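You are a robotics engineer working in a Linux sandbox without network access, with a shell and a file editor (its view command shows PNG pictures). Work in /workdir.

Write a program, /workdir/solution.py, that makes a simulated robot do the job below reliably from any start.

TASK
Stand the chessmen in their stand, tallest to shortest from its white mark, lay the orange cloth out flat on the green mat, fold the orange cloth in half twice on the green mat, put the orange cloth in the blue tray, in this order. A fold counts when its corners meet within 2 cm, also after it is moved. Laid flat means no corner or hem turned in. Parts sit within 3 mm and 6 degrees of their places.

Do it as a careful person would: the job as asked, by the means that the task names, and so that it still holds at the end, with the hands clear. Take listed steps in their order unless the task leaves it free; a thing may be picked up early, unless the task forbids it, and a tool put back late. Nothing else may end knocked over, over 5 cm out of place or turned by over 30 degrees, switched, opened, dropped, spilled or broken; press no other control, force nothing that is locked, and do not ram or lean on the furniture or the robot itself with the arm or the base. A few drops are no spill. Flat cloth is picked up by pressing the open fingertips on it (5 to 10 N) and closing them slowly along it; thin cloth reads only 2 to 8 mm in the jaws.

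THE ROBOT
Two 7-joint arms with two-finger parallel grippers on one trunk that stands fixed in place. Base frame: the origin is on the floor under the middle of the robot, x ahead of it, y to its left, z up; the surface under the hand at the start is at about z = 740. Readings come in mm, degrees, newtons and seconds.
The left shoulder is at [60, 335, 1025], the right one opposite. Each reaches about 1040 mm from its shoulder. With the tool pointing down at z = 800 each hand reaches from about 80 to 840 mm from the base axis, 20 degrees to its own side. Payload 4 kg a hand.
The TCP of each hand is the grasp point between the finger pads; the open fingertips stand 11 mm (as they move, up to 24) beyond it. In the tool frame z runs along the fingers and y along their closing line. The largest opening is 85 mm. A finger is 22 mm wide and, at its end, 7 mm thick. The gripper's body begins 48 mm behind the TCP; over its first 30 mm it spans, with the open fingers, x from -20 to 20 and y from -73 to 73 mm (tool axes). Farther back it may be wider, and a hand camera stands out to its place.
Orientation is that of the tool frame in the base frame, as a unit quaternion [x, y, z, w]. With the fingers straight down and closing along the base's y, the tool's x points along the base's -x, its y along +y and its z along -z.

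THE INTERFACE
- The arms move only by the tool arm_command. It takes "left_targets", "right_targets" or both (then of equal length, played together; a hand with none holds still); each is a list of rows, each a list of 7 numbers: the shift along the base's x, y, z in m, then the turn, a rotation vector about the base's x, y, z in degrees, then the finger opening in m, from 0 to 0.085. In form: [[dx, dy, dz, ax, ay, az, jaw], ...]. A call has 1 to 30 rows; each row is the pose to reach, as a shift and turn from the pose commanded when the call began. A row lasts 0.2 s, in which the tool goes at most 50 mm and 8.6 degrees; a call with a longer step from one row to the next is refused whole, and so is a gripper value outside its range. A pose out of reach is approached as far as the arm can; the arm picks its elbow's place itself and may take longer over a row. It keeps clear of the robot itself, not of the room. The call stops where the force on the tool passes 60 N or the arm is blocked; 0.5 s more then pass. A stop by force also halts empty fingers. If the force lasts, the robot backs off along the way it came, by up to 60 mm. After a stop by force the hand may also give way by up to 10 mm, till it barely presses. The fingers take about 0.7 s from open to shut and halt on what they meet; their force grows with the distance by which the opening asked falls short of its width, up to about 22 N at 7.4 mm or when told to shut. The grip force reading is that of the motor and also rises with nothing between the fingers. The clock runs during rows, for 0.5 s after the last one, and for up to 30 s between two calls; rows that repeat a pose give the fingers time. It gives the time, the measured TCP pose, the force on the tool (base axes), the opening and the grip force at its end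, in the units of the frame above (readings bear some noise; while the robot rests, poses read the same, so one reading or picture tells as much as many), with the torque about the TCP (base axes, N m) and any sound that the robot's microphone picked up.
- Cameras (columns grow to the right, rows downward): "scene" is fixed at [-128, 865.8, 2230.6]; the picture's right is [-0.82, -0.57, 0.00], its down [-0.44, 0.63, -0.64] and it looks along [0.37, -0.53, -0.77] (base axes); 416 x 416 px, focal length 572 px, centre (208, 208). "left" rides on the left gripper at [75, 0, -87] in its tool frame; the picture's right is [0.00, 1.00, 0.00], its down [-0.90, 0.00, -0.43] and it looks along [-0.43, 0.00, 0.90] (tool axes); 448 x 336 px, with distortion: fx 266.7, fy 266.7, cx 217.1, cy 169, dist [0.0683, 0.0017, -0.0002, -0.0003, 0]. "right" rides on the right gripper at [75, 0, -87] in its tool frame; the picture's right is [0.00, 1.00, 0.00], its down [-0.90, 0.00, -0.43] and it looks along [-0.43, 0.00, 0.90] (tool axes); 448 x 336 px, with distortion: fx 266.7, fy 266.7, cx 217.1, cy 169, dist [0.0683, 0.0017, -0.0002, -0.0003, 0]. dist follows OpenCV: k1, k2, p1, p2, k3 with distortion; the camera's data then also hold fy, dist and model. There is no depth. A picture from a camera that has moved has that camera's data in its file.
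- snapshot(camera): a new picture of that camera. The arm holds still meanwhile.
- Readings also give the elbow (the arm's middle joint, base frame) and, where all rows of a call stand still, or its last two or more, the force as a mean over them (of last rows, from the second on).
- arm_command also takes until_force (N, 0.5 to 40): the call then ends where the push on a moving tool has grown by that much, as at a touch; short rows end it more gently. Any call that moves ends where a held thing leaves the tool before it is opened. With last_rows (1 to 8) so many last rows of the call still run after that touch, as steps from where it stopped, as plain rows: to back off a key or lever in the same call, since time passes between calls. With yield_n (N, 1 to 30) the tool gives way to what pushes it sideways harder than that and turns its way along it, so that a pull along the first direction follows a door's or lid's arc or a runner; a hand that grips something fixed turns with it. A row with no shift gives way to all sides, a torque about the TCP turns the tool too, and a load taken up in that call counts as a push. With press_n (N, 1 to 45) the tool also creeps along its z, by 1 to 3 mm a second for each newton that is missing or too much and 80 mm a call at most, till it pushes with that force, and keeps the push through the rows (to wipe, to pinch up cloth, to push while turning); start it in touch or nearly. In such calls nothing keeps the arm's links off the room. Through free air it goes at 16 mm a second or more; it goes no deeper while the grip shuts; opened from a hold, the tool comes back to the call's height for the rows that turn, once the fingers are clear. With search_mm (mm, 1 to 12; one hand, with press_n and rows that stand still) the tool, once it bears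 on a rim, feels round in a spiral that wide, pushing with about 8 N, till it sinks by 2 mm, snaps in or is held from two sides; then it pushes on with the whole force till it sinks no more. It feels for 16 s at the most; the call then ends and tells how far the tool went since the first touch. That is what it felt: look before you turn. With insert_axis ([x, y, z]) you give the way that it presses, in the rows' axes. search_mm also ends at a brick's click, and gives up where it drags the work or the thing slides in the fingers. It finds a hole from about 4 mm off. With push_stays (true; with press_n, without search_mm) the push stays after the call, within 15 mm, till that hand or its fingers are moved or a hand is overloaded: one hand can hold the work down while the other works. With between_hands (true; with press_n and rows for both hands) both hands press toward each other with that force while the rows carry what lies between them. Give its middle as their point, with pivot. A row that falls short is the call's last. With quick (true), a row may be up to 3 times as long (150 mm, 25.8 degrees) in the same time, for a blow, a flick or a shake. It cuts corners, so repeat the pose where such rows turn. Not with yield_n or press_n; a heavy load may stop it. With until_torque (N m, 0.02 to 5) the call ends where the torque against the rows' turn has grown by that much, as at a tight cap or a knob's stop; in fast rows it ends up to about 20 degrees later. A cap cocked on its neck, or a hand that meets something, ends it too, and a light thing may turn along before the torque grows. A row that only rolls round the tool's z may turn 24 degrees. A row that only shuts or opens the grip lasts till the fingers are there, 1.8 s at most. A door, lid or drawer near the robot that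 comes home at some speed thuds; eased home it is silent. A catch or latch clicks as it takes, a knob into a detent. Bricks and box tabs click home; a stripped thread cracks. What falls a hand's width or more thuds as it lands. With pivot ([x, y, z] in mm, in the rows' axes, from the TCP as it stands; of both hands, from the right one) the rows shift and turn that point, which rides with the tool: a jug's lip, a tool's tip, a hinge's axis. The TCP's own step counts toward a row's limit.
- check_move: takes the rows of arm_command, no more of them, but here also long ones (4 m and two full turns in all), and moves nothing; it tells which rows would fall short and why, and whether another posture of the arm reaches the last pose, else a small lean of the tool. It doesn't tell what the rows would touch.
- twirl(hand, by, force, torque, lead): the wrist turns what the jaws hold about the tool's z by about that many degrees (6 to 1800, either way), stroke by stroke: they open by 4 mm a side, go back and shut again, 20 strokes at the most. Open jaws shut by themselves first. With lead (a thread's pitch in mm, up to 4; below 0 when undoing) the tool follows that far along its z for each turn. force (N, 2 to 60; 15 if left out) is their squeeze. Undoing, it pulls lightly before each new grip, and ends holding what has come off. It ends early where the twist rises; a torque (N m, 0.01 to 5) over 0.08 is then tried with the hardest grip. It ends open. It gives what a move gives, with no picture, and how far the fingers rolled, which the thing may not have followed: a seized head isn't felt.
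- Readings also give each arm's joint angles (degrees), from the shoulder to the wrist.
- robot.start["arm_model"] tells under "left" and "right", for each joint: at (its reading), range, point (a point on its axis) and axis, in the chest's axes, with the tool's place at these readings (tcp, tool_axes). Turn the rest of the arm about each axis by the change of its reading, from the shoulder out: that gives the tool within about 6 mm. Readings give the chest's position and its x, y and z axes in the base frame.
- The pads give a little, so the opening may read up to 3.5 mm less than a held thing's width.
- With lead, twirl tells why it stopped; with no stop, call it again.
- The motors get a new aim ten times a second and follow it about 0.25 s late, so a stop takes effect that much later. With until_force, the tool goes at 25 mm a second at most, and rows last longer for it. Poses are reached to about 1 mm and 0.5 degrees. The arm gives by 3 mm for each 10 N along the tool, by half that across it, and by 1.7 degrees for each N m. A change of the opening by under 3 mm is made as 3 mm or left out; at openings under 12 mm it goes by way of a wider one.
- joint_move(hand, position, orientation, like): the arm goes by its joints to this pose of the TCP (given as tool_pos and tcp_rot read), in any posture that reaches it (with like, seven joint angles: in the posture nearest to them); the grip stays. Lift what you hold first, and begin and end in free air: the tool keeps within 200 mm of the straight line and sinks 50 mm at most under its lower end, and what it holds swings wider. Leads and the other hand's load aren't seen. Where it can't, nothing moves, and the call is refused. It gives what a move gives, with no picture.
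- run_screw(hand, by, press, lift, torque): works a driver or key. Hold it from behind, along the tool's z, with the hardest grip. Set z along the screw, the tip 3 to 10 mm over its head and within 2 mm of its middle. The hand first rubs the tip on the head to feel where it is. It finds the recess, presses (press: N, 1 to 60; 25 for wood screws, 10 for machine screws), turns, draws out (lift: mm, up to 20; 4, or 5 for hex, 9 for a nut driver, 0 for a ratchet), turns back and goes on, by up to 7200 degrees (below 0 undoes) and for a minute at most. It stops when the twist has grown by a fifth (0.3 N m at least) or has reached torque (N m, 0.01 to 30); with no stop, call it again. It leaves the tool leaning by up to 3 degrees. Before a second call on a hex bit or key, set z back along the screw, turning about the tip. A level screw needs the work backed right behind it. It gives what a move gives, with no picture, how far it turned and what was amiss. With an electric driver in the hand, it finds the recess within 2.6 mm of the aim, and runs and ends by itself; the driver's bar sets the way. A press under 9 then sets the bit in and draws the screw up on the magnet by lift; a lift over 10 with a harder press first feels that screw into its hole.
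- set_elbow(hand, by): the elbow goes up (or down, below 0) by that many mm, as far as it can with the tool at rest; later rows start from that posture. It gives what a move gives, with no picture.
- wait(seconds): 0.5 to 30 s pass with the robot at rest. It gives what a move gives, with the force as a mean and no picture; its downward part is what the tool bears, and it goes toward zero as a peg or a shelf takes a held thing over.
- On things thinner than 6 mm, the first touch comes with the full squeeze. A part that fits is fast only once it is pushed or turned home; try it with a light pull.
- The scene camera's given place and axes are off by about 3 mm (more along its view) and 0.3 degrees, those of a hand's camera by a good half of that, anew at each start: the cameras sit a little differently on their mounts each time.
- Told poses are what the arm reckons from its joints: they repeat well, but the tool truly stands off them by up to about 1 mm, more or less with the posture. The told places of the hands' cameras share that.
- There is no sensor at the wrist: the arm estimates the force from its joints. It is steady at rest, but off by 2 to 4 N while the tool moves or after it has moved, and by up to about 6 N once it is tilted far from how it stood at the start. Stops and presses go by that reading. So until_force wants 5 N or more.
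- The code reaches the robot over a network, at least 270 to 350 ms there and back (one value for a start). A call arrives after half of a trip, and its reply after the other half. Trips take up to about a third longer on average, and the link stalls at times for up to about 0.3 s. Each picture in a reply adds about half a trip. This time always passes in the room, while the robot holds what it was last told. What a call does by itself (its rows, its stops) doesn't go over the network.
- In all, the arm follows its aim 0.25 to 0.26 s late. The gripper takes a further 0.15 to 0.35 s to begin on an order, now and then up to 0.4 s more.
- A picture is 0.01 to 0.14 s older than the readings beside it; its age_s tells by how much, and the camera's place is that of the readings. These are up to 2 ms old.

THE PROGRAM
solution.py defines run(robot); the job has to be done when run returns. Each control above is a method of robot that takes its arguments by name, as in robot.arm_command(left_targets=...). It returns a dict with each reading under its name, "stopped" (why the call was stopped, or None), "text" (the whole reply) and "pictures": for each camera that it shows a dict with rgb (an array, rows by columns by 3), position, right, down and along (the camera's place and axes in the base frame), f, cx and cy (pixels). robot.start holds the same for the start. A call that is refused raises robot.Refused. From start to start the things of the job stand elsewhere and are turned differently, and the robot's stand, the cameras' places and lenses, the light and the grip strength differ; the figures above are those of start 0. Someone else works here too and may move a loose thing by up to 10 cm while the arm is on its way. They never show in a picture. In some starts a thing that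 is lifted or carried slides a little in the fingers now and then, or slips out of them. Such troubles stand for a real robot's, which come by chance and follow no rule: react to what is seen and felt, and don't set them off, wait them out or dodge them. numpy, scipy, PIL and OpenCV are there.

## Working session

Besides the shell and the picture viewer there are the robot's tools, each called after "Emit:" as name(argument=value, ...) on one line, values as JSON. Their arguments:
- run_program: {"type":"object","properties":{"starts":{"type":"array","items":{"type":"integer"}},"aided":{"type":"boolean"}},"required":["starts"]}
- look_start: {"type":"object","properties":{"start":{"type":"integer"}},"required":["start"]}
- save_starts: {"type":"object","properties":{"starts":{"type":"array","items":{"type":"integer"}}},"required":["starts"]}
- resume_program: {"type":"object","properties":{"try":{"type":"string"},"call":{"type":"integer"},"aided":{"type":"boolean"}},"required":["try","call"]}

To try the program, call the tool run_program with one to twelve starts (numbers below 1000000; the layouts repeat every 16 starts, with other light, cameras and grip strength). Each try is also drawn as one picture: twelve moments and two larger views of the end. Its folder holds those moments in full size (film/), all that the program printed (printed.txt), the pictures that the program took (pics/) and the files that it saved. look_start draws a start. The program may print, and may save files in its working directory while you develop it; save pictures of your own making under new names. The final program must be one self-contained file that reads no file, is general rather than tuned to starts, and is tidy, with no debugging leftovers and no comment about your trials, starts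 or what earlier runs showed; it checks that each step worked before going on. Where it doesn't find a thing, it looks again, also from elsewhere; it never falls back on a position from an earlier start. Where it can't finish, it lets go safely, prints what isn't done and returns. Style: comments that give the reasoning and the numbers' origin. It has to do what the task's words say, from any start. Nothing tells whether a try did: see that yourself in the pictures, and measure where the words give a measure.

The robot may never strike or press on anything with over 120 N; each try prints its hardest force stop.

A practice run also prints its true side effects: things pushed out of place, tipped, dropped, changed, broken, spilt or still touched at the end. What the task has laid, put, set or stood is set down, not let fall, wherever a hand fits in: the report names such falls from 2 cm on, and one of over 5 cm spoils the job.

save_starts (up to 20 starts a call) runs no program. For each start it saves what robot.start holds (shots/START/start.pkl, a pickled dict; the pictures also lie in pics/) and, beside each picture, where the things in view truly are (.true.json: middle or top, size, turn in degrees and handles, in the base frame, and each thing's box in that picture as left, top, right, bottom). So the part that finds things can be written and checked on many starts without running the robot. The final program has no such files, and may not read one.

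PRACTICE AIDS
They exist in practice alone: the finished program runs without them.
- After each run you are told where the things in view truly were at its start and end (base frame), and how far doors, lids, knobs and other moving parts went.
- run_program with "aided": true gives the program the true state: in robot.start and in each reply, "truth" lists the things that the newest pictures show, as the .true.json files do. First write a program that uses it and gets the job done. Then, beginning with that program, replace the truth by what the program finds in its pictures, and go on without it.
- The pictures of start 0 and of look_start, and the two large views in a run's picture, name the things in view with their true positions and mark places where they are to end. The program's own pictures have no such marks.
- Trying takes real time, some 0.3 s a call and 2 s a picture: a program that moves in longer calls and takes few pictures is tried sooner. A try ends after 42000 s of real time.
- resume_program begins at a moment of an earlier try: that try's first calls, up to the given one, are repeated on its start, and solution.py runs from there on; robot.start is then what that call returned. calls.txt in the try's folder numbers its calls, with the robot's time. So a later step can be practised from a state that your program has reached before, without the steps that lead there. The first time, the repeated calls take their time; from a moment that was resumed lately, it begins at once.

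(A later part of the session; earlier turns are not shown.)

```bash
cd /workdir && cat dev/parts/40_station.py dev/parts/60_cloth_sight.py
```

```text
# ---- The robot at its table

class LookAgain(Exception):
    """Things aren't as they were last seen."""


class Station(Arms):
    """The arms with their cameras, and what stays put around them: the mat and the leaflet."""
    POSTURE = [-30.0, 28.0, -55.0, 95.0, 25.0, 72.0, 115.0]        # elbow outward and up; both arms read alike
    VIEWS = {"left": ((370, 300, 15), (580, 300, 15), (520, 150, 90), (520, 380, 90)),         # x, y, yaw
             "right": ((620, -300, -10), (560, -40, 0), (370, -60, 0), (370, -280, -10))}

    def __init__(self, robot):
        super().__init__(robot)
        self.gains, self.mat, self.leaflet = {}, None, None

    def shoot(self, hand):
        reply = self.robot.snapshot(camera=hand)
        self.read["truth"] = reply.get("truth", [])  # DEBUG
        return reply["pictures"][hand]

    def look(self, hand):
        return Picture(self.shoot(hand), self.width(hand), self.gains[hand])

    def survey(self, hand, turn=0, views=None):
        """Wide views from over the hand's side of the table; each further turn takes them from other places."""
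        shift = toward(100.0 * turn) * min(turn, 2) * 25.0
        shots = []
        for x, y, yaw in views or self.VIEWS[hand]:
            xy = np.array([x, y]) + shift
            pose = Pose((*xy, 1060.0), np.clip(yaw, *yaw_range(hand, xy)), jaw=self.jaw[hand])
            self.move(hand, in_reach(hand, pose))
            shots.append(self.shoot(hand))
        if hand not in self.gains:
            self.gains[hand] = white_balance(shots)
        return [Picture(shot, self.width(hand), self.gains[hand]) for shot in shots]

    def get_bearings(self):
        self.go_home(*HANDS)
        for turn in range(3):
            pictures = self.survey("right", turn)
            self.go_home("right")
            pictures += self.survey("left", turn)
            self.mat, self.leaflet = find_flat(pictures, green, MAT_TOP, MAT_SIZE), find_leaflet(pictures)
            LOG("mat", self.mat and (self.mat.middle, self.mat.turn), "leaflet", self.leaflet and (self.leaflet.middle, self.leaflet.turn))
            if self.mat is not None:
                return
        raise GiveUp("the green mat isn't in view")

    def past_mat(self, xy):
        """How far beyond the mat's edge that is; below 0 on the mat."""
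        return np.abs(self.mat.within(xy)).max(axis=-1) - MAT_SIZE / 2

    def ground(self, xy):
        return np.where(self.past_mat(xy) < 0, MAT_TOP, TABLE)

    def on_leaflet(self, xy):
        """Whether a place lies behind the leaflet's foot, where its printed chessmen would seem to be."""
        if self.leaflet is None:
            return False
        ahead, along = self.leaflet.within(xy)
        return ahead > -6.0 and abs(along) < LEAFLET_WIDTH / 2 + ahead

    def home(self, hand):
        return Pose((380.0, 420.0 * SIDE[hand], 1040.0), 50.0 * SIDE[hand], jaw=self.jaw[hand])

    def go_home(self, *hands):
        """Up and out of the way, in the posture that the yaw ranges count on."""
        for hand in hands:
            now, home = self.pose(hand), self.home(hand)
            if norm(now.p - home.p) < 5.0 and abs(now.yaw - home.yaw) < 5.0:
                continue
            if now.p[2] < 950:
                self.move(hand, in_reach(hand, now.but(p=(*now.p[:2], 960.0))))
            try:
                self.note(self.robot.joint_move(hand=hand, position=list(home.p), like=self.POSTURE,
                                                orientation=list(Rotation.from_matrix(home.axes).as_quat())))
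            except self.robot.Refused as error:
                LOG("joint_move refused", error)
                self.move(hand, home)


# ---- Seeing the cloth

CLOTH_SIDE = 295.0
HEM = 6.0                                   # from an edge to the middle of the dark stripe along it
SURE = 0.6                                  # a corner's least score: creases that cross reach about half


class Corner:
    """A corner's tip, the ways of its two hems, how surely it is a corner, and whether nothing lies under it."""

    def __init__(self, tip, hems, score, free):
        self.tip, self.hems, self.score, self.free = tip, hems, score, free
        self.inward = unit(hems[0] + hems[1])

    def inside(self, depth):
        return self.tip + self.inward * depth


class ClothMap:
    """The cloth and its hem stripe from above, in cells of 1 mm, each from the picture that sees it best."""

    def __init__(self, pictures, low, high, z=MAT_TOP + 2.0):
        self.grid = Grid(low, high, 1.0)
        points = self.grid.at(z)
        layers = [picture.sample(points, picture.rgb, picture.free) for picture in pictures]
        merits = np.array([(free > 0.99) / np.linalg.norm(points - picture.position, axis=-1)
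                           for picture, (_, free) in zip(pictures, layers)])
        self.seen = merits.max(axis=0) > 0
        rgb = np.take_along_axis(np.array([rgb for rgb, _ in layers]), merits.argmax(axis=0)[None, ..., None], 0)[0]
        rgb = cv2.GaussianBlur(rgb * self.seen[..., None], (0, 0), 0.9)
        self.rgb = rgb
        self.cloth = ndimage.binary_opening((orange(rgb) > 0.5) & self.seen, iterations=2)
        self.cloth &= largest(ndimage.binary_dilation(self.cloth, iterations=6))
        self.stripe = self.find_stripe(rgb)
        # The way the stripe runs, as a complex number of twice its angle, so that forward and back agree.
        slope = ndimage.gaussian_filter(self.stripe, 1.0, (1, 0)) + 1j * ndimage.gaussian_filter(self.stripe, 1.0, (0, 1))
        self.course = -ndimage.gaussian_filter(slope ** 2, 1.8) / (ndimage.gaussian_filter(abs(slope) ** 2, 1.8) + 1e-4)

    def find_stripe(self, rgb):
        """The stripe is a thin dip in green, of which cloth, mat and table have about as much. So is a crease, but
        that lies in a broad red glow, and is hardly redder than its sides. How much redder the stripe looks goes
        with the camera's sharpness."""
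        disc = cv2.getStructuringElement(cv2.MORPH_ELLIPSE, (9, 9))
        red, green_part = np.log(rgb[..., 0] + 10.0), np.log(rgb[..., 1] + 10.0)
        dip = cv2.morphologyEx(green_part, cv2.MORPH_BLACKHAT, disc)
        hue = cv2.morphologyEx(green_part - red, cv2.MORPH_CLOSE, disc)
        glow, redder = np.median(hue[self.cloth]) - hue if self.cloth.any() else hue, hue - (green_part - red)
        lines = ramp(dip, 0.06, 0.2) * (1.0 - ramp(glow, 0.05, 0.14)) * ndimage.binary_erosion(self.cloth)
        usual = np.percentile(redder[lines > 0.8], 70) if (lines > 0.8).any() else 0.0
        return lines * ramp(redder / max(usual, 0.09), 0.25, 0.55)

    def read(self, image, xy):
        """That map's values at those places; 0 off the map."""
        cells = np.round(np.moveaxis(np.asarray(xy) - self.grid.low, -1, 0))
        return ndimage.map_coordinates(np.float32(image), cells.reshape(2, -1), order=0).reshape(cells.shape[1:])

    @property
    def points(self):
        return self.grid.xy[self.cloth]

    @property
    def openness(self):
        return self.cloth.sum() / CLOTH_SIDE ** 2

    @property
    def cut_off(self):
        return (self.cloth & ~ndimage.binary_erosion(self.seen, iterations=4)).any()

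    def along_stripe(self, xy, ways):
        """How much the stripe shows at those places, or 1 mm beside them, and runs those ways."""
        doubled = (ways[..., 0] + 1j * ways[..., 1]) ** 2
        agreement = self.read(self.course.real, xy) * doubled.real + self.read(self.course.imag, xy) * doubled.imag
        return self.read(cv2.dilate(np.float32(self.stripe), np.ones((3, 3))), xy) * ramp(agreement, 0.3, 0.7)

    def corners(self):
        """Places from which the stripe runs on in two ways about square to each other, and in no other."""
        places = self.grid.xy[ndimage.binary_dilation(self.stripe > 0.4)]
        if not len(places):
            return []
        ways = np.array([toward(angle) for angle in range(0, 360, 10)])[:, None]
        rays = self.along_stripe(places[:, None, None] + ways * np.arange(5.0, 26.0, 2.0)[:, None], ways)
        arms = np.minimum(rays[..., :5].mean(axis=-1), rays[..., 5:].mean(axis=-1))
        behind = np.roll(rays[..., 1:5].mean(axis=-1), 18, axis=1)
        scores = np.array([(np.minimum(arms, np.roll(arms, -steps, 1)) - np.maximum(behind, np.roll(behind, -steps, 1)))
                           * (1.0 - 0.03 * (steps - 8.5) ** 2) for steps in range(6, 12)]).transpose(1, 0, 2)
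        best, found = scores.max(axis=(1, 2)), []
        while best.max() > 0.3:
            # The scores have a flat top: take its middle.
            near = np.linalg.norm(places - places[np.argmax(best)], axis=1) < 10.0
            index, steps, first = np.nonzero(scores[near] > 0.93 * best.max())
            vertex = places[near][index].mean(axis=0)
            hems = [unit(ways[turn % 36, 0].sum(axis=0)) for turn in (first, first + steps + 6)]
            outer = [not self.read(self.cloth, vertex + np.outer((6, 12, 18), hem) + side * across(hem) * 12.0).any()
                     for hem, side in zip(hems, (-1, 1))]
            # A hem that is folded over bends like a corner, but has its flap on one outer side.
            tip = vertex - unit(hems[0] + hems[1]) * HEM * math.sqrt(2)
            found.append(Corner(tip, hems, best.max() * (0.75, 0.5, 1.0)[sum(outer)], all(outer)))
            best[near] = 0.0
        return sorted(found, key=lambda corner: -corner.score)

    def outermost(self, inward):
        """The tip that sticks out most against that way; the map rounds it off by 2 mm."""
        depths = self.points @ inward
        return self.points[depths < depths.min() + 1.5].mean(axis=0) - inward * 2.0

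    def top_corner(self, corner, within):
        """The top one's tip, of the corners that lie on each other about there.
        The stripes of lower layers can only show outside the top one's, so its stripes meet farthest in."""
        places = self.grid.xy[ndimage.binary_dilation(self.stripe > 0.4)]
        places = places[np.linalg.norm(places - corner.inside(15.0), axis=1) < within]
        ways = np.array([[[toward(heading(hem) + turn)] for turn in range(-30, 31, 6)] for hem in corner.hems])
        rays = self.along_stripe(places[:, None, None, None] + ways * np.arange(5.0, 30.0, 2.0)[:, None], ways)
        arms = np.minimum(rays[..., :6].mean(axis=-1), rays[..., 6:].mean(axis=-1)).max(axis=-1)
        met = places[arms.min(axis=-1) > SURE]
        if not len(met):
            raise LookAgain("the top layer's corner doesn't show")
        vertex = met[np.linalg.norm(met - met[np.argmax(met @ corner.inward)], axis=1) < 7.0].mean(axis=0)
        return vertex - corner.inward * HEM * math.sqrt(2)


class Outline:
    """The cloth's rim, a point to each mm with the cloth on its left, and where it is a hem rather than a fold."""
    HOLD = 22.0                             # from a corner to where a hem is held: a finger's width

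    def __init__(self, cloth):
        self.cloth = cloth
        rims, _ = cv2.findContours(np.uint8(cloth.cloth), cv2.RETR_EXTERNAL, cv2.CHAIN_APPROX_NONE)
        rim = ndimage.gaussian_filter1d(cloth.grid.place(max(rims, key=len)[:, 0, ::-1]), 2.0, axis=0, mode="wrap")
        run = np.cumsum(np.linalg.norm(rim - np.roll(rim, 1, axis=0), axis=1))
        self.points = np.column_stack([np.interp(np.arange(run[-1]), run, part, period=run[-1]) for part in rim.T])
        ways = ndimage.gaussian_filter1d(self.points, 5.0, axis=0, order=1, mode="wrap")
        self.ways = ways / (np.linalg.norm(ways, axis=1, keepdims=True) + 1e-9)
        self.inward = self.ways[:, ::-1] * (-1.0, 1.0)
        self.corners = sorted((corner for corner in cloth.corners() if corner.free and corner.score > SURE),
                              key=lambda corner: heading(corner.tip - self.points.mean(axis=0)) % 360.0)
        self.to_corner = np.min([np.full(len(ways), np.inf)] + [np.linalg.norm(self.points - corner.tip, axis=1)
                                                                for corner in self.corners], axis=0)
        inside = self.points[:, None] + self.inward[:, None] * np.arange(2.0, 2 * HEM)[:, None]
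        striped = cloth.along_stripe(inside, self.ways[:, None]).max(axis=1) > 0.3
        self.hem = ndimage.median_filter(striped | (self.to_corner < 16.0), 15, mode="wrap")

    @property
    def tips(self):
        return np.array([corner.tip for corner in self.corners])

    @property
    def sides(self):
        return np.linalg.norm(np.roll(self.tips, -1, axis=0) - self.tips, axis=1)

    def foothold(self, xy, margin):
        """The place nearest to xy that lies on the cloth, that far from its rim, or as far as it gets."""
        depth = ndimage.distance_transform_edt(self.cloth.cloth)
        inner = self.cloth.grid.xy[depth >= min(margin, depth.max())]
        return inner[np.argmin(np.linalg.norm(inner - xy, axis=1))]

    def stretches(self, shortest):
        """(first point, last point, merit) for two hands to hold one hem by, the best one of each hem."""
        straight = (np.roll(self.ways, 5, axis=0) * np.roll(self.ways, -5, axis=0)).sum(axis=1) > 0.8
        holds = np.flatnonzero(ndimage.minimum_filter1d(self.hem & straight, 27, mode="wrap"))[::2]
        if not len(holds):
            return []
        # A stripe where the inner finger will stand is that of a second layer, which would be pinched along.
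        under_finger = [self.points[holds] + self.inward[holds] * depth + self.ways[holds] * beside
                        for depth in range(16, 48, 2) for beside in (-6, 0, 6)]
        worth = (25.0 * (self.to_corner[holds] < self.HOLD + 10.0)
                 - 40.0 * ramp(self.cloth.read(self.cloth.stripe, under_finger).sum(axis=0), 1.5, 4.0))
        chords = self.points[holds][None] - self.points[holds][:, None]
        spans, runs = np.linalg.norm(chords, axis=-1) + 1e-6, (holds[None] - holds[:, None]) % len(self.hem)
        along = np.minimum((chords * self.ways[holds][None]).sum(axis=-1),
                           (chords * self.ways[holds][:, None]).sum(axis=-1)) / spans
        gaps = np.cumsum(np.tile(~self.hem, 2))
        merits = spans + worth[None] + worth[:, None] - 0.8 * (gaps[holds[:, None] + runs] - gaps[holds[:, None]])
        merits[(spans < shortest) | (spans > CLOTH_SIDE - 25.0) | (runs > 1.15 * spans) | (along < 0.8)] = -np.inf
        found = []
        while merits.max() > 0:
            first, last = np.unravel_index(np.argmax(merits), merits.shape)
            found.append((holds[first], holds[last], merits[first, last]))
            merits[chords @ unit(chords[first, last]) > 0.7 * spans] = -np.inf
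        return found


class Folded:
    """A folded cloth from above. Its frame is that of the rectangle round it, the first axis nearest to turn."""

    def __init__(self, cloth, turn):
        middle, _, angle = cv2.minAreaRect(np.float32(cloth.points))
        self.cloth, self.frame = cloth, Frame(middle, turn + wrap(angle - turn, 90.0))
        self.size = np.ptp(self.frame.within(cloth.points), axis=0)

    def corner(self, x, y):
        """The outline's corner that way (each 1 or -1)."""
        hems = [-x * toward(self.frame.turn), -y * across(toward(self.frame.turn))]
        return Corner(self.cloth.outermost(unit(sum(hems))), hems, 1.0, True)

    def gap(self, x, y):
        """How far the top layer's corner that way lies from the outermost of the corners under it."""
        corner = self.corner(x, y)
        return norm(self.cloth.top_corner(corner, 40.0) - corner.tip)

    def lies_on(self, colour):
        """Whether that colour shows all round it."""
        away = ndimage.distance_transform_edt(~self.cloth.cloth)
        LOG("lies on", (colour(self.cloth.rgb[(away > 4.0) & (away < 7.0)]) > 0.3).mean())
        return (colour(self.cloth.rgb[(away > 4.0) & (away < 7.0)]) > 0.3).mean() > 0.85

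    def is_plain(self, size):
        """Whether it is a full rectangle of about that size (the creases bulge by 6 mm), with no hem lying across it."""
        cloth, depth = self.cloth, ndimage.distance_transform_edt(self.cloth.cloth)
        course = cloth.course * np.exp(-2j * math.radians(self.frame.turn))
        astray = (cloth.stripe > 0.5) & ((depth > 40.0) | (depth > 14.0) & (abs(course.imag) > 0.85 * abs(course.real)))
        LOG("plain", self.size, cloth.cloth.sum() / self.size.prod(), astray.sum())
        return abs(self.size - 6.0 - size).max() < 20.0 and cloth.cloth.sum() > 0.88 * self.size.prod() and astray.sum() < 90
```

```bash
cd /workdir && cat dev/parts/70_cloth_moves.py dev/parts/80_spread.py
```

```text
# ---- Handling the cloth

TRAY_SIZE, TRAY_RIM = 200.0, TABLE + 25.0


def hand_points(pose):
    """Points on a hand's gripper, wrist and camera, for the other hand to keep clear of."""
    half, tip = pose.jaw / 2, tip_length(pose.jaw)
    rings = [(11, half + 8, tip), (20, half + 45, tip - 60), (38, 73, tip - 100), (50, 50, tip - 130), (50, 50, tip - 220)]
    points = [(x * u, y * v, z) for x, y, z in rings for u in (-1, 0, 1) for v in (-1, 0, 1)]
    points += [(x, y, z) for x in (60, 100) for y in (-35, 0, 35) for z in (-70, -130)]
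    return pose.p + np.array(points) @ pose.axes.T


class ClothWork:
    """The looks and moves that the three cloth steps share."""
    PINCH_JAW = 50.0
    ANY_WAY = {turn: abs(turn) / 90.0 for turn in range(-165, 181, 15)}
    HOVER = 95.0                            # fingertips over the mat: clear of a heap and of the chessmen

    def __init__(self, station, fixed):
        self.at, self.fixed = station, fixed            # fixed: points of the stand, the chessmen and the leaflet
        self.tray, self.farthest = None, 0.0            # farthest: the largest x at which cloth has lain

    # -- Looking

    def scan(self, hand, low, high):
        """Maps that part of the table in strips, each seen from near enough for the stripe to show."""
        low, high, pictures = np.array(low), np.array(high), []
        counts = np.ceil((high - low) / (155.0, 430.0))
        xs, ys = [a + (b - a) * (np.arange(count) + 0.5) / count for a, b, count in zip(low, high, counts)]
        now = self.at.pose(hand)
        if now.tips[2] < MAT_TOP + self.HOVER:
            self.go({hand: [in_reach(hand, now.with_tips(now.tips[:2], MAT_TOP + self.HOVER))]})
        for x in sorted(xs, key=lambda x: x * np.sign(xs.mean() - now.p[0])):
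            for y in ys:
                pose = Pose((x + 10.0, y, MAT_TOP + 200.0), np.clip(0.0, *yaw_range(hand, (x, y))))
                while strain(hand, pose) > 0 and pose.p[0] > x - 90.0:       # the view reaches on between the fingers
                    pose = pose.but(by=(-10.0, 0.0, 0.0))
                self.go({hand: [in_reach(hand, pose)]}, rest=1)
                pictures.append(self.at.look(hand))
        cloth = ClothMap(pictures, low - 40.0, high + 40.0)
        MAP(self, cloth, "scan", pictures)
        if cloth.openness < 0.05:
            raise LookAgain("the cloth isn't there")
        self.farthest = max(self.farthest, cloth.points[:, 0].max())
        return cloth

    def find_cloth(self, turn):
        """Finds the cloth and the tray in wide views, and maps the cloth from close by."""
        self.at.go_home("left")
        pictures = self.at.survey("right", turn)
        self.tray = find_flat(pictures, blue, TRAY_RIM - 5.0, TRAY_SIZE) or self.tray
        grid = Grid(*WORK_AREA, 6.0)
        found = grid.xy[largest(grid.mean(pictures, orange, MAT_TOP + 10.0) > 0.4)]
        if len(found) * grid.step ** 2 < 0.1 * CLOTH_SIDE ** 2:
            raise LookAgain("the cloth isn't in view")
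        return self.scan("right", found.min(axis=0) - 15.0, found.max(axis=0) + 15.0)

    def scan_mat(self):
        """Maps the mat. The hand on its side reaches farthest over it."""
        middle = self.at.mat.middle
        hand = "left" if middle[1] > 0 else "right"
        self.at.go_home(OTHER[hand])
        cloth = self.scan(hand, middle - 205.0, middle + 205.0)
        if cloth.cut_off:
            raise LookAgain("the cloth isn't all on the mat")
        return cloth

    # -- Moving

    def go(self, ways, **options):
        stopped = self.at.follow(ways, **options)
        STATE(self, "go", *ways)
        if stopped:
            raise LookAgain(stopped)

    def carry(self, ways, **options):
        """Moves hands that hold the cloth. So light a thing can leave the fingers without a stop."""
        self.go(ways, **options)
        if not all(self.holds(hand) for hand in ways):
            raise LookAgain("the cloth isn't in the fingers")

    def obstacles(self, other):
        points = [self.fixed, hand_points(other)]
        if self.tray is not None:
            rim = np.linspace(-0.5, 0.5, 15) * TRAY_SIZE
            points.append(self.tray.out([point for a in rim for b in rim[[0, -1]]
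                                         for point in ((a, b, TRAY_RIM), (b, a, TRAY_RIM))]))
        # Beyond the cloth and the mat, the room isn't known to be free.
        limit = max(self.farthest, self.at.mat.middle[0] + MAT_SIZE) + 5.0
        points.append(np.moveaxis(np.mgrid[limit:limit + 1, -700:700:30, TABLE:TABLE + 200:30], 0, -1).reshape(-1, 3))
        return np.concatenate(points)

    def is_free(self, xy):
        """Whether the table is known to be bare around that place."""
        points = self.obstacles(self.at.home("left"))
        return self.at.mat.within(xy)[0] > -MAT_SIZE / 2 - 20.0 and np.linalg.norm(points[:, :2] - xy, axis=1).min() > 35.0

    def plan_touch(self, hand, xy, camera_way, jaw, turns, other=None, lean=(0.0, 0.0)):
        """A pose with both fingertips on that place, the camera about that way, and how awkward it is.
        turns: {degrees by which the hand may be turned from that: what that costs}."""
        low, high = yaw_range(hand, xy)
        obstacles, plans = self.obstacles(other or self.at.pose(OTHER[hand])), [(None, math.inf)]
        obstacles = obstacles[np.linalg.norm(obstacles[:, :2] - xy, axis=1) < 260.0]
        for turn, cost in turns.items():
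            yaw = low + (heading(camera_way) - 180.0 + turn - low) % 360.0
            if yaw <= high and cost < min(cost for _, cost in plans):
                pose = Pose((0, 0, 0), yaw, lean, jaw).with_tips(xy, self.at.ground(xy))
                pose = in_reach(hand, pose, True, 35)
                tight = 10.0 - min(clearance(pose, obstacles), clearance(pose.but(by=UP * 60.0), obstacles))
                plans.append((pose, cost + norm(pose.lean) / 10.0 + max(strain(hand, pose), 0.0) + max(tight, 0.0)))
        return min(plans, key=lambda plan: plan[1])

    def plan_hem_hold(self, hand, place, inward, camera_way, lean, other):
        """As plan_touch, for a ridge along the hem: one finger stands 10 mm outside it, the other 40 mm inside."""
        along = across(inward) * np.sign(across(inward) @ camera_way)
        pose, cost = self.plan_touch(hand, place + inward * 15.0, along, self.PINCH_JAW, {0: 0.0}, other, -along * lean)
        outer, inner = self.at.ground(place + np.outer((-14.0, 44.0), inward))
        return pose, cost + (1.0 if outer < inner else 6.0 if outer > inner else 0.0)     # the mat's edge is a step

    def hover(self, poses):
        ways = {}
        for hand, pose in poses.items():
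            now = self.at.pose(hand)
            ways[hand] = [in_reach(hand, now.with_tips(now.tips[:2], max(now.tips[2], MAT_TOP + self.HOVER))),
                          in_reach(hand, pose.with_tips(pose.tips[:2], MAT_TOP + self.HOVER))]
        self.go(ways, rest=1)

    def press(self, poses, force):
        """Sets the fingertips on the cloth."""
        self.go({hand: [pose.but(by=UP * 2.5)] for hand, pose in poses.items()}, step=18.0)
        self.at.shift({hand: [(0, 0, 0, pose.jaw)] * 3 for hand, pose in poses.items()}, press_n=force)
        STATE(self, "press", *poses)

    def pinch(self, poses):
        """Shuts the pressed fingers step by step, which gathers a ridge of the top layer, and lifts that a little.
        The last step is long, as the jaws reopen for one under 12 mm. Quite flat cloth may not buckle the first time,
        and a single layer (1 mm) in the jaws is a mere tip, which won't bear the cloth."""
        for _ in range(3):
            self.press(poses, 7.0)
            self.at.shift({hand: [(0, 0, 0, jaw) for jaw in (40.0, 28.0, 14.0, 0.0, 0.0, 0.0)] for hand in poses},
                          press_n=7.0)
            STATE(self, "pinch", *poses)
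            self.at.shift({hand: [(0, 0, z, 0.0) for z in (3.0, 3.0, 8.0, 16.0, 28.0)] for hand in poses})
            STATE(self, "lifted", *poses)
            poses = {hand: pose for hand, pose in poses.items() if self.at.width(hand) < 1.4}
            if not poses:
                return
            LOG("MISSED", list(poses))
            self.go({hand: [pose.but(by=UP * 30.0)] for hand, pose in poses.items()}, rest=3)
        raise LookAgain("the fingers took no cloth")

    def holds(self, hand):
        return self.at.jaw[hand] == 0.0 and self.at.width(hand) > 1.0

    def rise(self, *hands):
        poses = {hand: self.at.pose(hand) for hand in hands}
        self.go({hand: [in_reach(hand, pose.with_tips(pose.tips[:2], max(pose.tips[2], MAT_TOP + self.HOVER)))]
                 for hand, pose in poses.items()})

    def slide(self, hand, place, shift=np.zeros(2)):
        """Presses the top layer down there and draws it along: the pads grip it better than what lies under it.
        The hand turns as little as there is room for."""
        pose, cost = self.plan_touch(hand, place, toward(self.at.pose(hand).yaw + 180.0), 14.0, self.ANY_WAY)
        LOG("slide", hand, place, shift, cost)
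        if cost > 15.0:
            raise LookAgain("there is no room for the hand")
        self.hover({hand: pose})
        self.press({hand: pose}, 4.0)
        count = max(math.ceil(norm(shift) / 5.0), 1)
        self.at.shift({hand: [(*shift * min(row / count, 1.0), 0.0, 14.0) for row in range(1, count + 3)]}, press_n=4.0)
        STATE(self, "drawn", hand)
        self.rise(hand)

    def steady_tray(self, cloth):
        """Holds the tray down with the left hand where the cloth touches its rim: a hem that is caught under
        so light a thing would take it along."""
        if self.tray is None or not 60.0 < abs(self.tray.within(cloth.points)).max(axis=1).min() < TRAY_SIZE / 2 + 15.0:
            return
        pose, cost = self.plan_touch("left", self.tray.middle, toward(-90.0), 14.0, self.ANY_WAY)
        LOG("steady tray", pose.lean, cost)
        if cost < 15.0:
            self.hover({"left": pose})
            self.press({"left": pose.but(by=UP * 4.0)}, 10.0)          # its floor is 4 mm thick

    def let_go(self, way, on=45.0):
        """Opens the hands while they go on that way: the ridges fall forward and unfold, clear of the rear fingers."""
        hands = [hand for hand in HANDS if self.at.jaw[hand] == 0.0]
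        self.at.shift({hand: [(*way * 20.0, 0.0, 45.0)] * 2 + [(*way * on, z, 45.0) for z in (10.0, 30.0, 60.0, 90.0)]
                       for hand in hands})
        STATE(self, "let go", *hands)

    def carrying(self, hand, xy, height, yaw, lean=(0.0, 0.0)):
        """The shut hand with its fingertips so high over the mat."""
        pose = Pose((0, 0, 0), np.clip(yaw, *yaw_range(hand, xy)), lean, 0.0)
        return in_reach(hand, pose.with_tips(xy, MAT_TOP + height))

    def put_down(self):
        """Lays on the mat what a hand still holds, and lets go."""
        for hand in HANDS:
            if self.holds(hand):
                now, xy = self.at.pose(hand), self.at.mat.out((60.0, 60.0 * SIDE[hand]))
                if now.tips[2] > MAT_TOP + 50.0:
                    self.at.move(hand, self.carrying(hand, xy, 30.0, now.yaw))
            self.at.shift({hand: [(0, 0, 0, self.PINCH_JAW)] * 3})
            self.at.go_home(hand)


class Curtain:
    """The cloth between both hands. turn is the way from the right hand to the left one; both lean outward."""

    def __init__(self, work, lean):
        self.work, self.at, self.lean = work, work.at, lean
        self.middle, self.span, self.turn = self.measure()
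        # The ridges in the fingers are to run along the line between the hands.
        self.twists = {hand: 180.0 * round((self.at.pose(hand).yaw - self.turn) / 180.0) for hand in HANDS}

    def measure(self):
        left, right = (self.at.pose(hand).tips[:2] for hand in HANDS)
        return (left + right) / 2, norm(left - right), 90.0 + wrap(heading(left - right) - 90.0)

    def ways(self, stations):
        """stations: (middle, height of the fingertips, turn)"""
        return {hand: [self.work.carrying(hand, middle + SIDE[hand] * toward(turn) * self.span / 2, height,
                                          turn + self.twists[hand], SIDE[hand] * toward(turn) * self.lean)
                       for middle, height, turn in stations] for hand in HANDS}

    def carry(self, stations, **options):
        self.work.carry(self.ways(stations), **options)

    def hang(self, middle, turn, widest):
        """Lifts the cloth clear of the mat before it goes far, and moves the hands apart till it is taut."""
        self.carry([(self.middle + (middle - self.middle) * part, height, self.turn + (turn - self.turn) * part)
                    for part, height in ((0.0, 90.0), (0.15, 200.0), (0.6, CLOTH_SIDE), (1.0, CLOTH_SIDE))], rest=2)
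        self.span = max(widest, self.span + 4.0)
        taut = self.at.follow(self.ways([(middle, CLOTH_SIDE, turn)]), step=2.5, until_force=6.0)
        STATE(self.work, "taut", *HANDS)
        self.span = self.measure()[1] - (3.0 if taut else 0.0)


# ---- Step 2: laying the cloth out

class Spreading:
    """Opens the cloth in three lays, each of which bares what the next one holds. Drawn by a corner, it lies as a
    kite. Hung from that corner and a point beside the kite's tail, it lies doubled askew, so that a whole hem sticks
    out. Hung from that hem, it is a plain curtain."""
    INSET = 32.0                            # from a corner's tip to where both fingers just stand on the cloth
    ASKEW = {turn: abs(turn) / 15.0 for turn in (0, 15, -15, 30, -30, 45, -45)}     # from square across a corner
    EITHER_WAY = {**ASKEW, **{turn + 180: cost + 0.5 for turn, cost in ASKEW.items()}}

    def __init__(self, work):
        self.work, self.at = work, work.at

    def plan_corner(self, corner):
        return self.work.plan_touch("right", corner.inside(self.INSET), corner.inward, self.work.PINCH_JAW,
                                    self.EITHER_WAY)

    def choose_corner(self, cloth):
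        """The surest corner in reach, else a point of the rim that sticks out, else the middle (in the tray)."""
        holds, points = cloth.corners()[:6], cloth.points
        for angle in range(0, 360, 30):
            reach = (points - points.mean(axis=0)) @ toward(angle)
            tip = points[reach > reach.max() - 3.0].mean(axis=0)
            inward = heading(points[np.linalg.norm(points - tip, axis=1) < 70.0].mean(axis=0) - tip)
            holds.append(Corner(tip, [toward(inward - 45.0), toward(inward + 45.0)], 0.15 + reach.max() / 1000, False))
        holds.append(Corner(points.mean(axis=0) + (self.INSET, 0.0), [toward(135.0), toward(225.0)], 0.0, False))
        return max(holds, key=lambda hold: hold.score - self.plan_corner(hold)[1] / 15.0)

    def part_layers(self, corner):
        """A pinch takes all the corners that lie on each other. So the top one is first drawn off the others."""
        shift = -corner.inward * 55.0
        if not self.work.is_free(corner.tip + shift):
            return corner
        self.work.slide("right", corner.inside(28.0), shift)
        return Corner(corner.tip + shift, corner.hems, corner.score, True)

    def take(self, corner):
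        """Pinches a corner with the right hand, where a close look finds it."""
        work = self.work
        for _ in range(2):
            pose, cost = self.plan_corner(corner)
            if cost > 12.0:
                raise LookAgain("there is no room at the corner")
            work.hover({"right": pose})
            close = ClothMap([self.at.look("right")], corner.tip - 90.0, corner.tip + 90.0)
            MAP(work, close, "close")
            if not close.read(close.cloth, corner.inside(self.INSET) + [(0, 0), (6, 6), (-6, -6)]).any():
                raise LookAgain("the cloth isn't where it was")
            alike = [other for other in close.corners() if other.score > SURE
                     and norm(other.tip - corner.tip) < 35.0 and other.inward @ corner.inward > 0.7]
            alike.sort(key=lambda other: norm(other.tip - corner.tip))
            moved, corner = (norm(alike[0].tip - corner.tip), alike[0]) if alike else (0.0, corner)
            if moved < 15.0:
                break
        pose, _ = self.plan_corner(corner)
        work.hover({"right": pose})
        work.pinch({"right": pose})
        return corner

    def kite(self, cloth, corner):
        """Lifts the cloth by that corner and draws it along the mat's diagonal. Gives the outline of the kite,
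        which the right hand still holds."""
        work, mat = self.work, self.at.mat
        corner = self.take(corner)
        work.steady_tray(cloth)
        now = self.at.pose("right")
        yaw = -225.0 if toward(now.yaw) @ corner.inward > 0 else -45.0       # either way the cloth trails straight
        start, end = mat.out([(-130.0, 130.0), (165.0, -165.0)])
        # 400 mm is the cloth's diagonal, less what the fingers hold.
        work.carry({"right": [work.carrying("right", now.tips[:2], height, now.yaw) for height in (100, 200, 300, 400)]})
        self.at.go_home("left")
        work.carry({"right": [work.carrying("right", start, 400.0, yaw)]}, rest=3)
        work.carry({"right": [work.carrying("right", start + (end - start) * part, 360.0 - 325.0 * part, yaw)
                              for part in (0.0, 0.33, 0.66, 1.0)]}, step=30.0)
        LOG("kite")
        return Outline(work.scan("left", mat.middle - (175.0, 205.0), mat.middle + (130.0, 205.0)))

    def open_up(self, cloth, layered):
        """The first two lays. A short kite wasn't held by a corner, but its tail is one: it gets a second go."""
        self.at.go_home("left")
        corner = self.choose_corner(cloth)
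        kite = self.kite(cloth, self.part_layers(corner) if layered else corner)
        held = self.at.pose("right").tips[:2]
        if kite.corners and np.linalg.norm(kite.points - held, axis=1).max() < 290.0:
            self.at.go_home("left")
            self.work.let_go(np.zeros(2))
            kite = self.kite(kite.cloth, max(kite.corners, key=lambda corner: norm(corner.tip - held)))
        self.double(kite)

    def double(self, kite):
        """Takes the kite's hem up to 135 mm from its tail too, and lays it so that the bared hem faces the robot."""
        work, mat, held = self.work, self.at.mat, self.at.pose("right").tips[:2]
        tail, plans = np.argmax(np.linalg.norm(kite.points - held, axis=1)), []
        # A hold on the near side leaves the smaller part on top, where it shows.
        for side, cost in ((1, 0.0), (-1, 1.5)):
            shown = kite.hem[(tail + side * np.arange(135)) % len(kite.hem)].sum()
            place = kite.points[(tail + side * max(shown, 100)) % len(kite.hem)]
            way = unit(held - place)
            pose, awkward = work.plan_touch("left", kite.foothold(place + way * self.INSET, 22.0), way, work.PINCH_JAW,
                                            self.ASKEW)
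            plans.append((cost + awkward + (135 - shown) / 20.0, pose))
        cost, pose = min(plans, key=lambda plan: plan[0])
        LOG("double", [plan[0] for plan in plans])
        if cost > 20.0:
            raise LookAgain("there is no room beside the right hand")
        work.hover({"left": pose})
        work.pinch({"left": pose})
        # Turned by 25 degrees, the doubled cloth keeps off the tray and the stand. It hangs about 220 mm deep.
        lane, curtain = Frame(mat.out((55.0, -25.0)), mat.turn + 25.0), Curtain(work, 8.0)
        curtain.hang(lane.out((-190.0, 0.0)), lane.turn + 90.0, 320.0)
        curtain.carry([(lane.out((x, 0.0)), height, lane.turn + 90.0) for x, height in
                       ((-240.0, 270.0), (-235.0, 245.0), (-165.0, 180.0), (-80.0, 100.0), (-20.0, 30.0), (0.0, 8.0))],
                      step=30.0, rest=1)
        work.let_go(toward(lane.turn), 30.0)

    def plan_hem(self, outline):
        """The best hem for both hands, or None: their poses and lean, the way to lay it (1 is away from the robot),
        and which of them are at a corner. Under 150 mm apart, the hands' cameras would meet."""
        work, best = self.work, (170.0, None)
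        for first, last, merit in outline.stretches(150.0):
            for way, ends in ((1.0, (first, last)), (-1.0, (last, first))):
                line = outline.points[ends[0]] - outline.points[ends[1]]
                lean, turn = max(215.0 - norm(line), 0.0) / 3.5, abs(wrap(heading(line) - 90.0))
                if turn > 100.0:
                    continue
                poses, worth = {}, merit - turn / 6.0 + 8.0 * way
                for hand, end in zip(HANDS, ends):
                    place, inward = outline.points[end], outline.inward[end]
                    poses[hand], cost = work.plan_hem_hold(hand, place, inward, -SIDE[hand] * line, lean,
                                                           poses.get("left") or self.at.home("right"))
                    worth -= 8.0 * cost
                LOG("   hem", outline.points[list(ends)], merit, worth)
                if worth > best[0]:
                    best = (worth, (poses, lean, way, outline.to_corner[list(ends)] < outline.HOLD + 10.0))
        return best[1]

    def lay(self, poses, lean, way, at_corner):
        """Lays the cloth with its other face up: then the pinched hem ends on top and springs open, not underneath."""
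        work, mat = self.work, self.at.mat
        work.hover(poses)
        work.pinch(poses)
        curtain, full = Curtain(work, lean), CLOTH_SIDE - 2 * Outline.HOLD
        # A little to the near right of the mat's middle, the folds have more room beside the leaflet and the stand.
        lane = Frame(mat.out((-7.0, -7.0)), mat.turn + 90.0 - 90.0 * way)
        aside = (full - curtain.span) / 2 * (int(at_corner[0]) - int(at_corner[1]))
        curtain.hang(lane.out((-180.0, aside * way)), mat.turn + 90.0, min(curtain.span + 60.0, full + 3.0))
        LOG("lay", way > 0, curtain.span, at_corner)
        # 250 to 270 mm hang below the fingers. The lower hem brushes the mat first, which turns it back, not under.
        curtain.carry([(lane.out((x, aside * way)), height, mat.turn + 90.0) for x, height in
                       ((-180.0, 280.0), (-100.0, 215.0), (-6.0, 135.0), (78.0, 35.0), (100.0, 6.0))], step=30.0, rest=1)
        work.let_go(toward(lane.turn))

    def is_flat(self, outline, slack=0.0):
        """Every side has its full length and shows its stripe all along, and the mat shows all around."""
        return (len(outline.corners) == 4 and (~outline.hem).sum() <= 3 * slack and outline.cloth.openness > 0.955 - slack / 400
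                and outline.sides.min() > CLOTH_SIDE - 7.0 - slack and self.at.past_mat(outline.points).max() < -8.0)

    def smooth(self, outline):
        """Corners that were pinched stay curled up: presses them down, drawing them outward a little."""
        for hand, corners in zip(HANDS, (outline.corners[:2], outline.corners[2:])):
            self.at.go_home(OTHER[hand])
            for corner in corners:
                self.work.slide(hand, corner.inside(24.0), -corner.inward * 5.0)

    def run(self):
        """Gives the flat cloth's outline."""
        cloth, smoothed, poor_lays = None, False, 0
        for turn in range(30):
            try:
                cloth = cloth or self.work.find_cloth(turn)
                outline = Outline(cloth)
                LOG("OUTLINE", cloth.openness, outline.corners and outline.sides, (~outline.hem).sum())
                if smoothed and self.is_flat(outline):
                    return outline
                # Hem lays that leave the cloth half shut have held two layers.
                poor_lays *= cloth.openness < 0.6
                smoothed = not smoothed and self.is_flat(outline, 10.0)
                hem = not smoothed and poor_lays < 2 and self.plan_hem(outline)
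                if smoothed:
                    self.smooth(outline)
                elif hem:
                    poor_lays += 1
                    self.lay(*hem)
                else:
                    layered, poor_lays = poor_lays >= 2, 0
                    self.open_up(cloth, layered)
                cloth = self.work.scan_mat()
            except LookAgain as why:
                LOG("LOOK AGAIN", why)
                self.work.put_down()
                cloth = None
        raise GiveUp("the cloth doesn't lie flat on the mat")
```

```bash
cd /workdir && cat runs/110*/log.txt 2>/dev/null | cut -c1-230 | head -90; ls runs | tail -5; cat dev/sm.py
```

```text
setup [612.00 -80.00] [556. -390.] -5.00 901
  go t569 r [527 -87 943] y-0 l0 F [-1.4 1. 1.1] w85.2
  go t571 r [627 -87 944] y-0 l0 F [-0.2 -1.1 1. ] w85.2
MAP 1 scan t571 open 0.50 [[[497 60] 0.99 F e0] [[498 -239] 0.99 F e3]] | [[[501 -237 747] [497 60 745] [497 61 747] [498 -235 756]] 758.00 0.53]
HALF c571 30.00 85.20 [[[501 -237 747] [497 60 745] [497 61 747] [498 -235 756]] top 758.00 max 298.03 pairs 3.61]
HEM [492.9 -89.3] [646.1 -87.9]
plan left [492.9 -89.3] 0.00
  go t581 l [474 -89 861] y0 l8 F [-0.2 0.3 -1.3] w46.4
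  go t583 l [474 -89 769] y0 l9 F [-0.9 0.1 -1.2] w46.0
  press t585 l [474 -89 767] y0 l9 F [-1.6 0. 3. ] w46.4
GAPS start [28. 28.2 29. 29. ] at 495.23 z 744.20 dips [7.6] [8.4]
GAPS wedged [15.8 15.8 16. 16. ] at 497.43 z 743.92 dips [7.4 18.6] [7.6 19.4]
GAPS stepped [15.5 15.5 16. 16.2] at 499.94 z 745.37 dips [6.8 17. ] [6.8 17.2]
  shut t601 l [498 -88 770] y0 l1 F [0.7 2.1 7. ] w3.1
PINCHED H c603 2.40 85.20 [[[489 -215 748] [486 37 745] [488 38 747] [490 -213 756]] top 773.00 max 253.00 pairs 2.24]
  go t605 l [487 -90 776] y0 l20 F [0.2 -1.1 -1.2] w1.9
  go t610 r [643 -87 860] y-180 l0 F [-1.2 1.1 1.6] w46.4
  go t613 r [643 -88 768] y-180 l0 F [-1.1 0. 0.7] w46.4
  press t614 r [644 -88 767] y-180 l0 F [-4.1 -0.5 8.2] w46.8
  pinch t623 r [645 -89 770] y-180 l0 F [0.9 -0.8 7.6] w6.5
  lifted t625 r [643 -88 793] y-180 l0 F [1. -1.6 0.4] w2.9
PINCHED C c625 1.90 2.90 [[[499 -216 747] [496 38 745] [499 40 746] [500 -214 756]] top 790.00 max 256.00 pairs 3.61]
  go t628 l [487 -89 921] y0 l22 F [0.6 -0.8 -2.4] w1.9 r [644 -88 918] y-180 l0 F [-0.1 1.4 0.6] w2.9
UP c628 1.90 2.90 [[[480 -99 785] [495 -69 784] [487 -67 783] [484 -106 786]] top 929.00 max 39.12 pairs 8.25 [[-7 -32 2] [8 -2 1] [0 0 0] [-3 -39 3]]]
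  go t632 l [456 98 908] y0 l22 F [-0.1 -0.9 -0.1] w1.9 r [611 99 906] y-180 l1 F [-1.2 -0.9 0.1] w2.9
  go t636 l [457 -93 774] y1 l50 F [-0.9 0.7 -1.8] w1.9 r [613 -92 773] y-180 l45 F [-2.4 -0.2 0.8] w2.9
DOWN c636 1.90 2.90 [[[455 39 746] [464 49 747] [472 53 749] [458 35 745]] top 780.00 max 22.80 pairs 8.94 [[-3 4 1] [6 14 2] [14 18 4] [0 0 0]]]
LET GO c643 22.10 22.10 [[[454 36 746] [462 45 747] [467 45 749] [457 30 745]] top 764.00 max 18.03 pairs 6.71 [[-3 6 1] [5 15 2] [10 15 4] [0 0 0]]]
  go t647 l [434 -21 940] y0 l22 F [-0.3 -0.2 -0.2] w22.1 r [614 -262 942] y-180 l0 F [1.1 -0.1 0.3] w22.1
  go t663 r [595 -11 945] y-0 l0 F [-1.8 -0.6 2.7] w85.2
  go t665 r [494 -12 945] y0 l0 F [-1.3 -1.5 0.6] w85.2
MAP 2 scan t665 open 0.26 [[[468 45] 0.50  e1]] | [[[454 36 746] [462 45 747] [467 45 749] [457 30 745]] 764.00 0.27]
JUDGE [460. 40.3] [467.5 44.2] [155.1 152.8] 3.58 [[[454 36 746] [462 45 747] [467 45 749] [457 30 745]] top 764.00 max 18.03 pairs 6.71 [[-3 6 1] [5 15 2] [10 15 4] [0 0 0]]]
plain [155.1 152.8] 0.95 0
tray [555. -389.5] -5.40
plan left [485.8 -107. ] 0.00
left [485.8 -107. ] 31.00
plan right [597.5 -99. ] 0.00
right [597.5 -99. ] 45.00
  go t677 l [482 37 948] y4 l8 F [-0.7 1.1 -1.8] w37.9 r [602 -261 949] y-176 l13 F [-1.5 -1.2 0.8] w37.9
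  go t680 l [481 -111 870] y4 l31 F [-1.2 0. -2.4] w37.9 r [602 -111 871] y-177 l46 F [-1. -1.5 1.8] w37.9
  go t683 l [483 -112 778] y3 l33 F [-1.4 0. 0.3] w37.9 r [602 -111 779] y-177 l46 F [-1.4 -0.9 0.9] w37.9
BEFORE c683 37.90 37.90 [[[454 36 746] [462 45 747] [467 45 749] [457 30 745]] top 764.00 max 18.03 pairs 6.71 [[-3 6 1] [5 15 2] [10 15 4] [0 0 0]]]
  go t686 l [481 -90 778] y3 l33 F [1.2 0. -1.4] w37.9 r [600 -88 780] y-176 l46 F [-2.7 -0.4 0.5] w37.9
UNDER c686 37.90 37.90 [[[454 36 746] [462 46 747] [467 45 749] [457 30 745]] top 765.00 max 18.03 pairs 6.71 [[-3 6 1] [5 16 2] [10 15 4] [0 0 0]]]
  shut t695 l [481 -90 779] y3 l33 F [1.7 -0.7 -0.7] w8.8 r [600 -88 780] y-176 l46 F [-2.9 -0.6 0.6] w5.5
PINCHED3 c695 8.80 5.50 [[[455 38 746] [463 49 748] [461 42 749] [457 32 745]] top 772.00 max 18.03 pairs 7.28 [[-2 6 1] [6 17 3] [4 10 4] [0 0 0]]]
  go t702 l [501 -277 851] y-5 l25 F [3.1 1.1 -1.1] w7.9 r [620 -289 847] y-186 l10 F [-1.7 0.7 1.4] w5.5
STAGE3 c702 7.90 5.50 [[[480 -201 745] [489 -190 745] [487 -195 750] [482 -209 745]] top 849.00 max 20.25 pairs 8.25 [[0 0 0] [9 11 0] [7 6 5] [2 -8 0]]]
  go t708 l [478 -439 783] y-5 l47 F [2.7 1.1 0.1] w7.9 r [604 -466 780] y-186 l20 F [-3.2 -0.2 2.2] w5.5
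DOWN3 c708 7.90 5.50 [[[467 -338 747] [471 -335 748] [473 -334 750] [468 -345 745]] top 788.00 max 12.08 pairs 7.07 [[-1 7 2] [3 10 3] [5 11 5] [0 0 0]]]
leans [-43.1 17.4] [-2.2 -19.6]
LET GO3 c712 24.00 23.60 [[[467 -338 747] [471 -335 748] [473 -334 749] [468 -345 745]] top 762.00 max 12.08 pairs 7.07 [[-1 7 2] [3 10 3] [5 11 4] [0 0 0]]]
  go t716 l [476 -353 972] y-5 l46 F [0.7 1. -0.9] w24.0 r [603 -477 970] y-186 l20 F [-1. 0.7 0.6] w23.6
  go t730 r [610 -389 944] y-8 l0 F [-0.9 -0.2 1.2] w85.2
  go t732 r [510 -390 944] y-9 l0 F [-0.4 -0.4 1.4] w85.2
MAP 3 scan t732 open 0.25 [[[472 -333] 0.99 F e2]] | [[[467 -338 747] [471 -335 748] [473 -334 749] [468 -345 745]] 762.00 0.27]
JUDGE [467.9 -336.7] [472.8 -332.9] [151. 153.5] 3.44 [[[467 -338 747] [471 -335 748] [473 -334 749] [468 -345 745]] top 762.00 max 12.08 pairs 7.07 [[-1 7 2] [3 10 3] [5 11 4] [0 0 0]]]
IN TRAY [-92.3 -99.2] [70.2 69.8] 8.84
plain [151. 153.5] 0.95 0
106_start58
107_start58
108_start58
109_start58
110_start58
import sys,re
# sm.py rundirs : the folding's key lines, short
for d in sys.argv[1:]:
    L=open(d+'/log.txt').read().split('\n'); print('==',d)
    k=[i for i,l in enumerate(L) if l.startswith('FLAT')]
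    for l in L[k[0] if k else 0:]:
        m=re.match(r'(UP|DOWN3|DOWN|LET GO3|LET GO|BACK|PINCHED H|PINCHED C|PINCHED3|STAGE3|OVER3) c(\d+) (\S+) (\S+) (.*)',l)
        if m:
            t=m.group(1); r=m.group(5); mx=re.search(r'top (\S+) max (\S+) pairs ([\d.]+)(.*)\]$',r)
            if t in('UP','DOWN','DOWN3') or not mx: continue
            print('  ',t,'w',m.group(3),m.group(4),'top',mx.group(1)[:3],'max',mx.group(2),'pairs',mx.group(3),mx.group(4) if float(mx.group(2))<60 else r[:r.index(' top')] if t in('LET GO','BACK') else '')
        elif re.match(r'(HEADING|lies on|REFUSED|BARED|IN TRAY|FOLD FAILED|FAILED|MISSED|FLAT|plain)',l) or (l.startswith('    >') and k): print('  ',l[:150])
```

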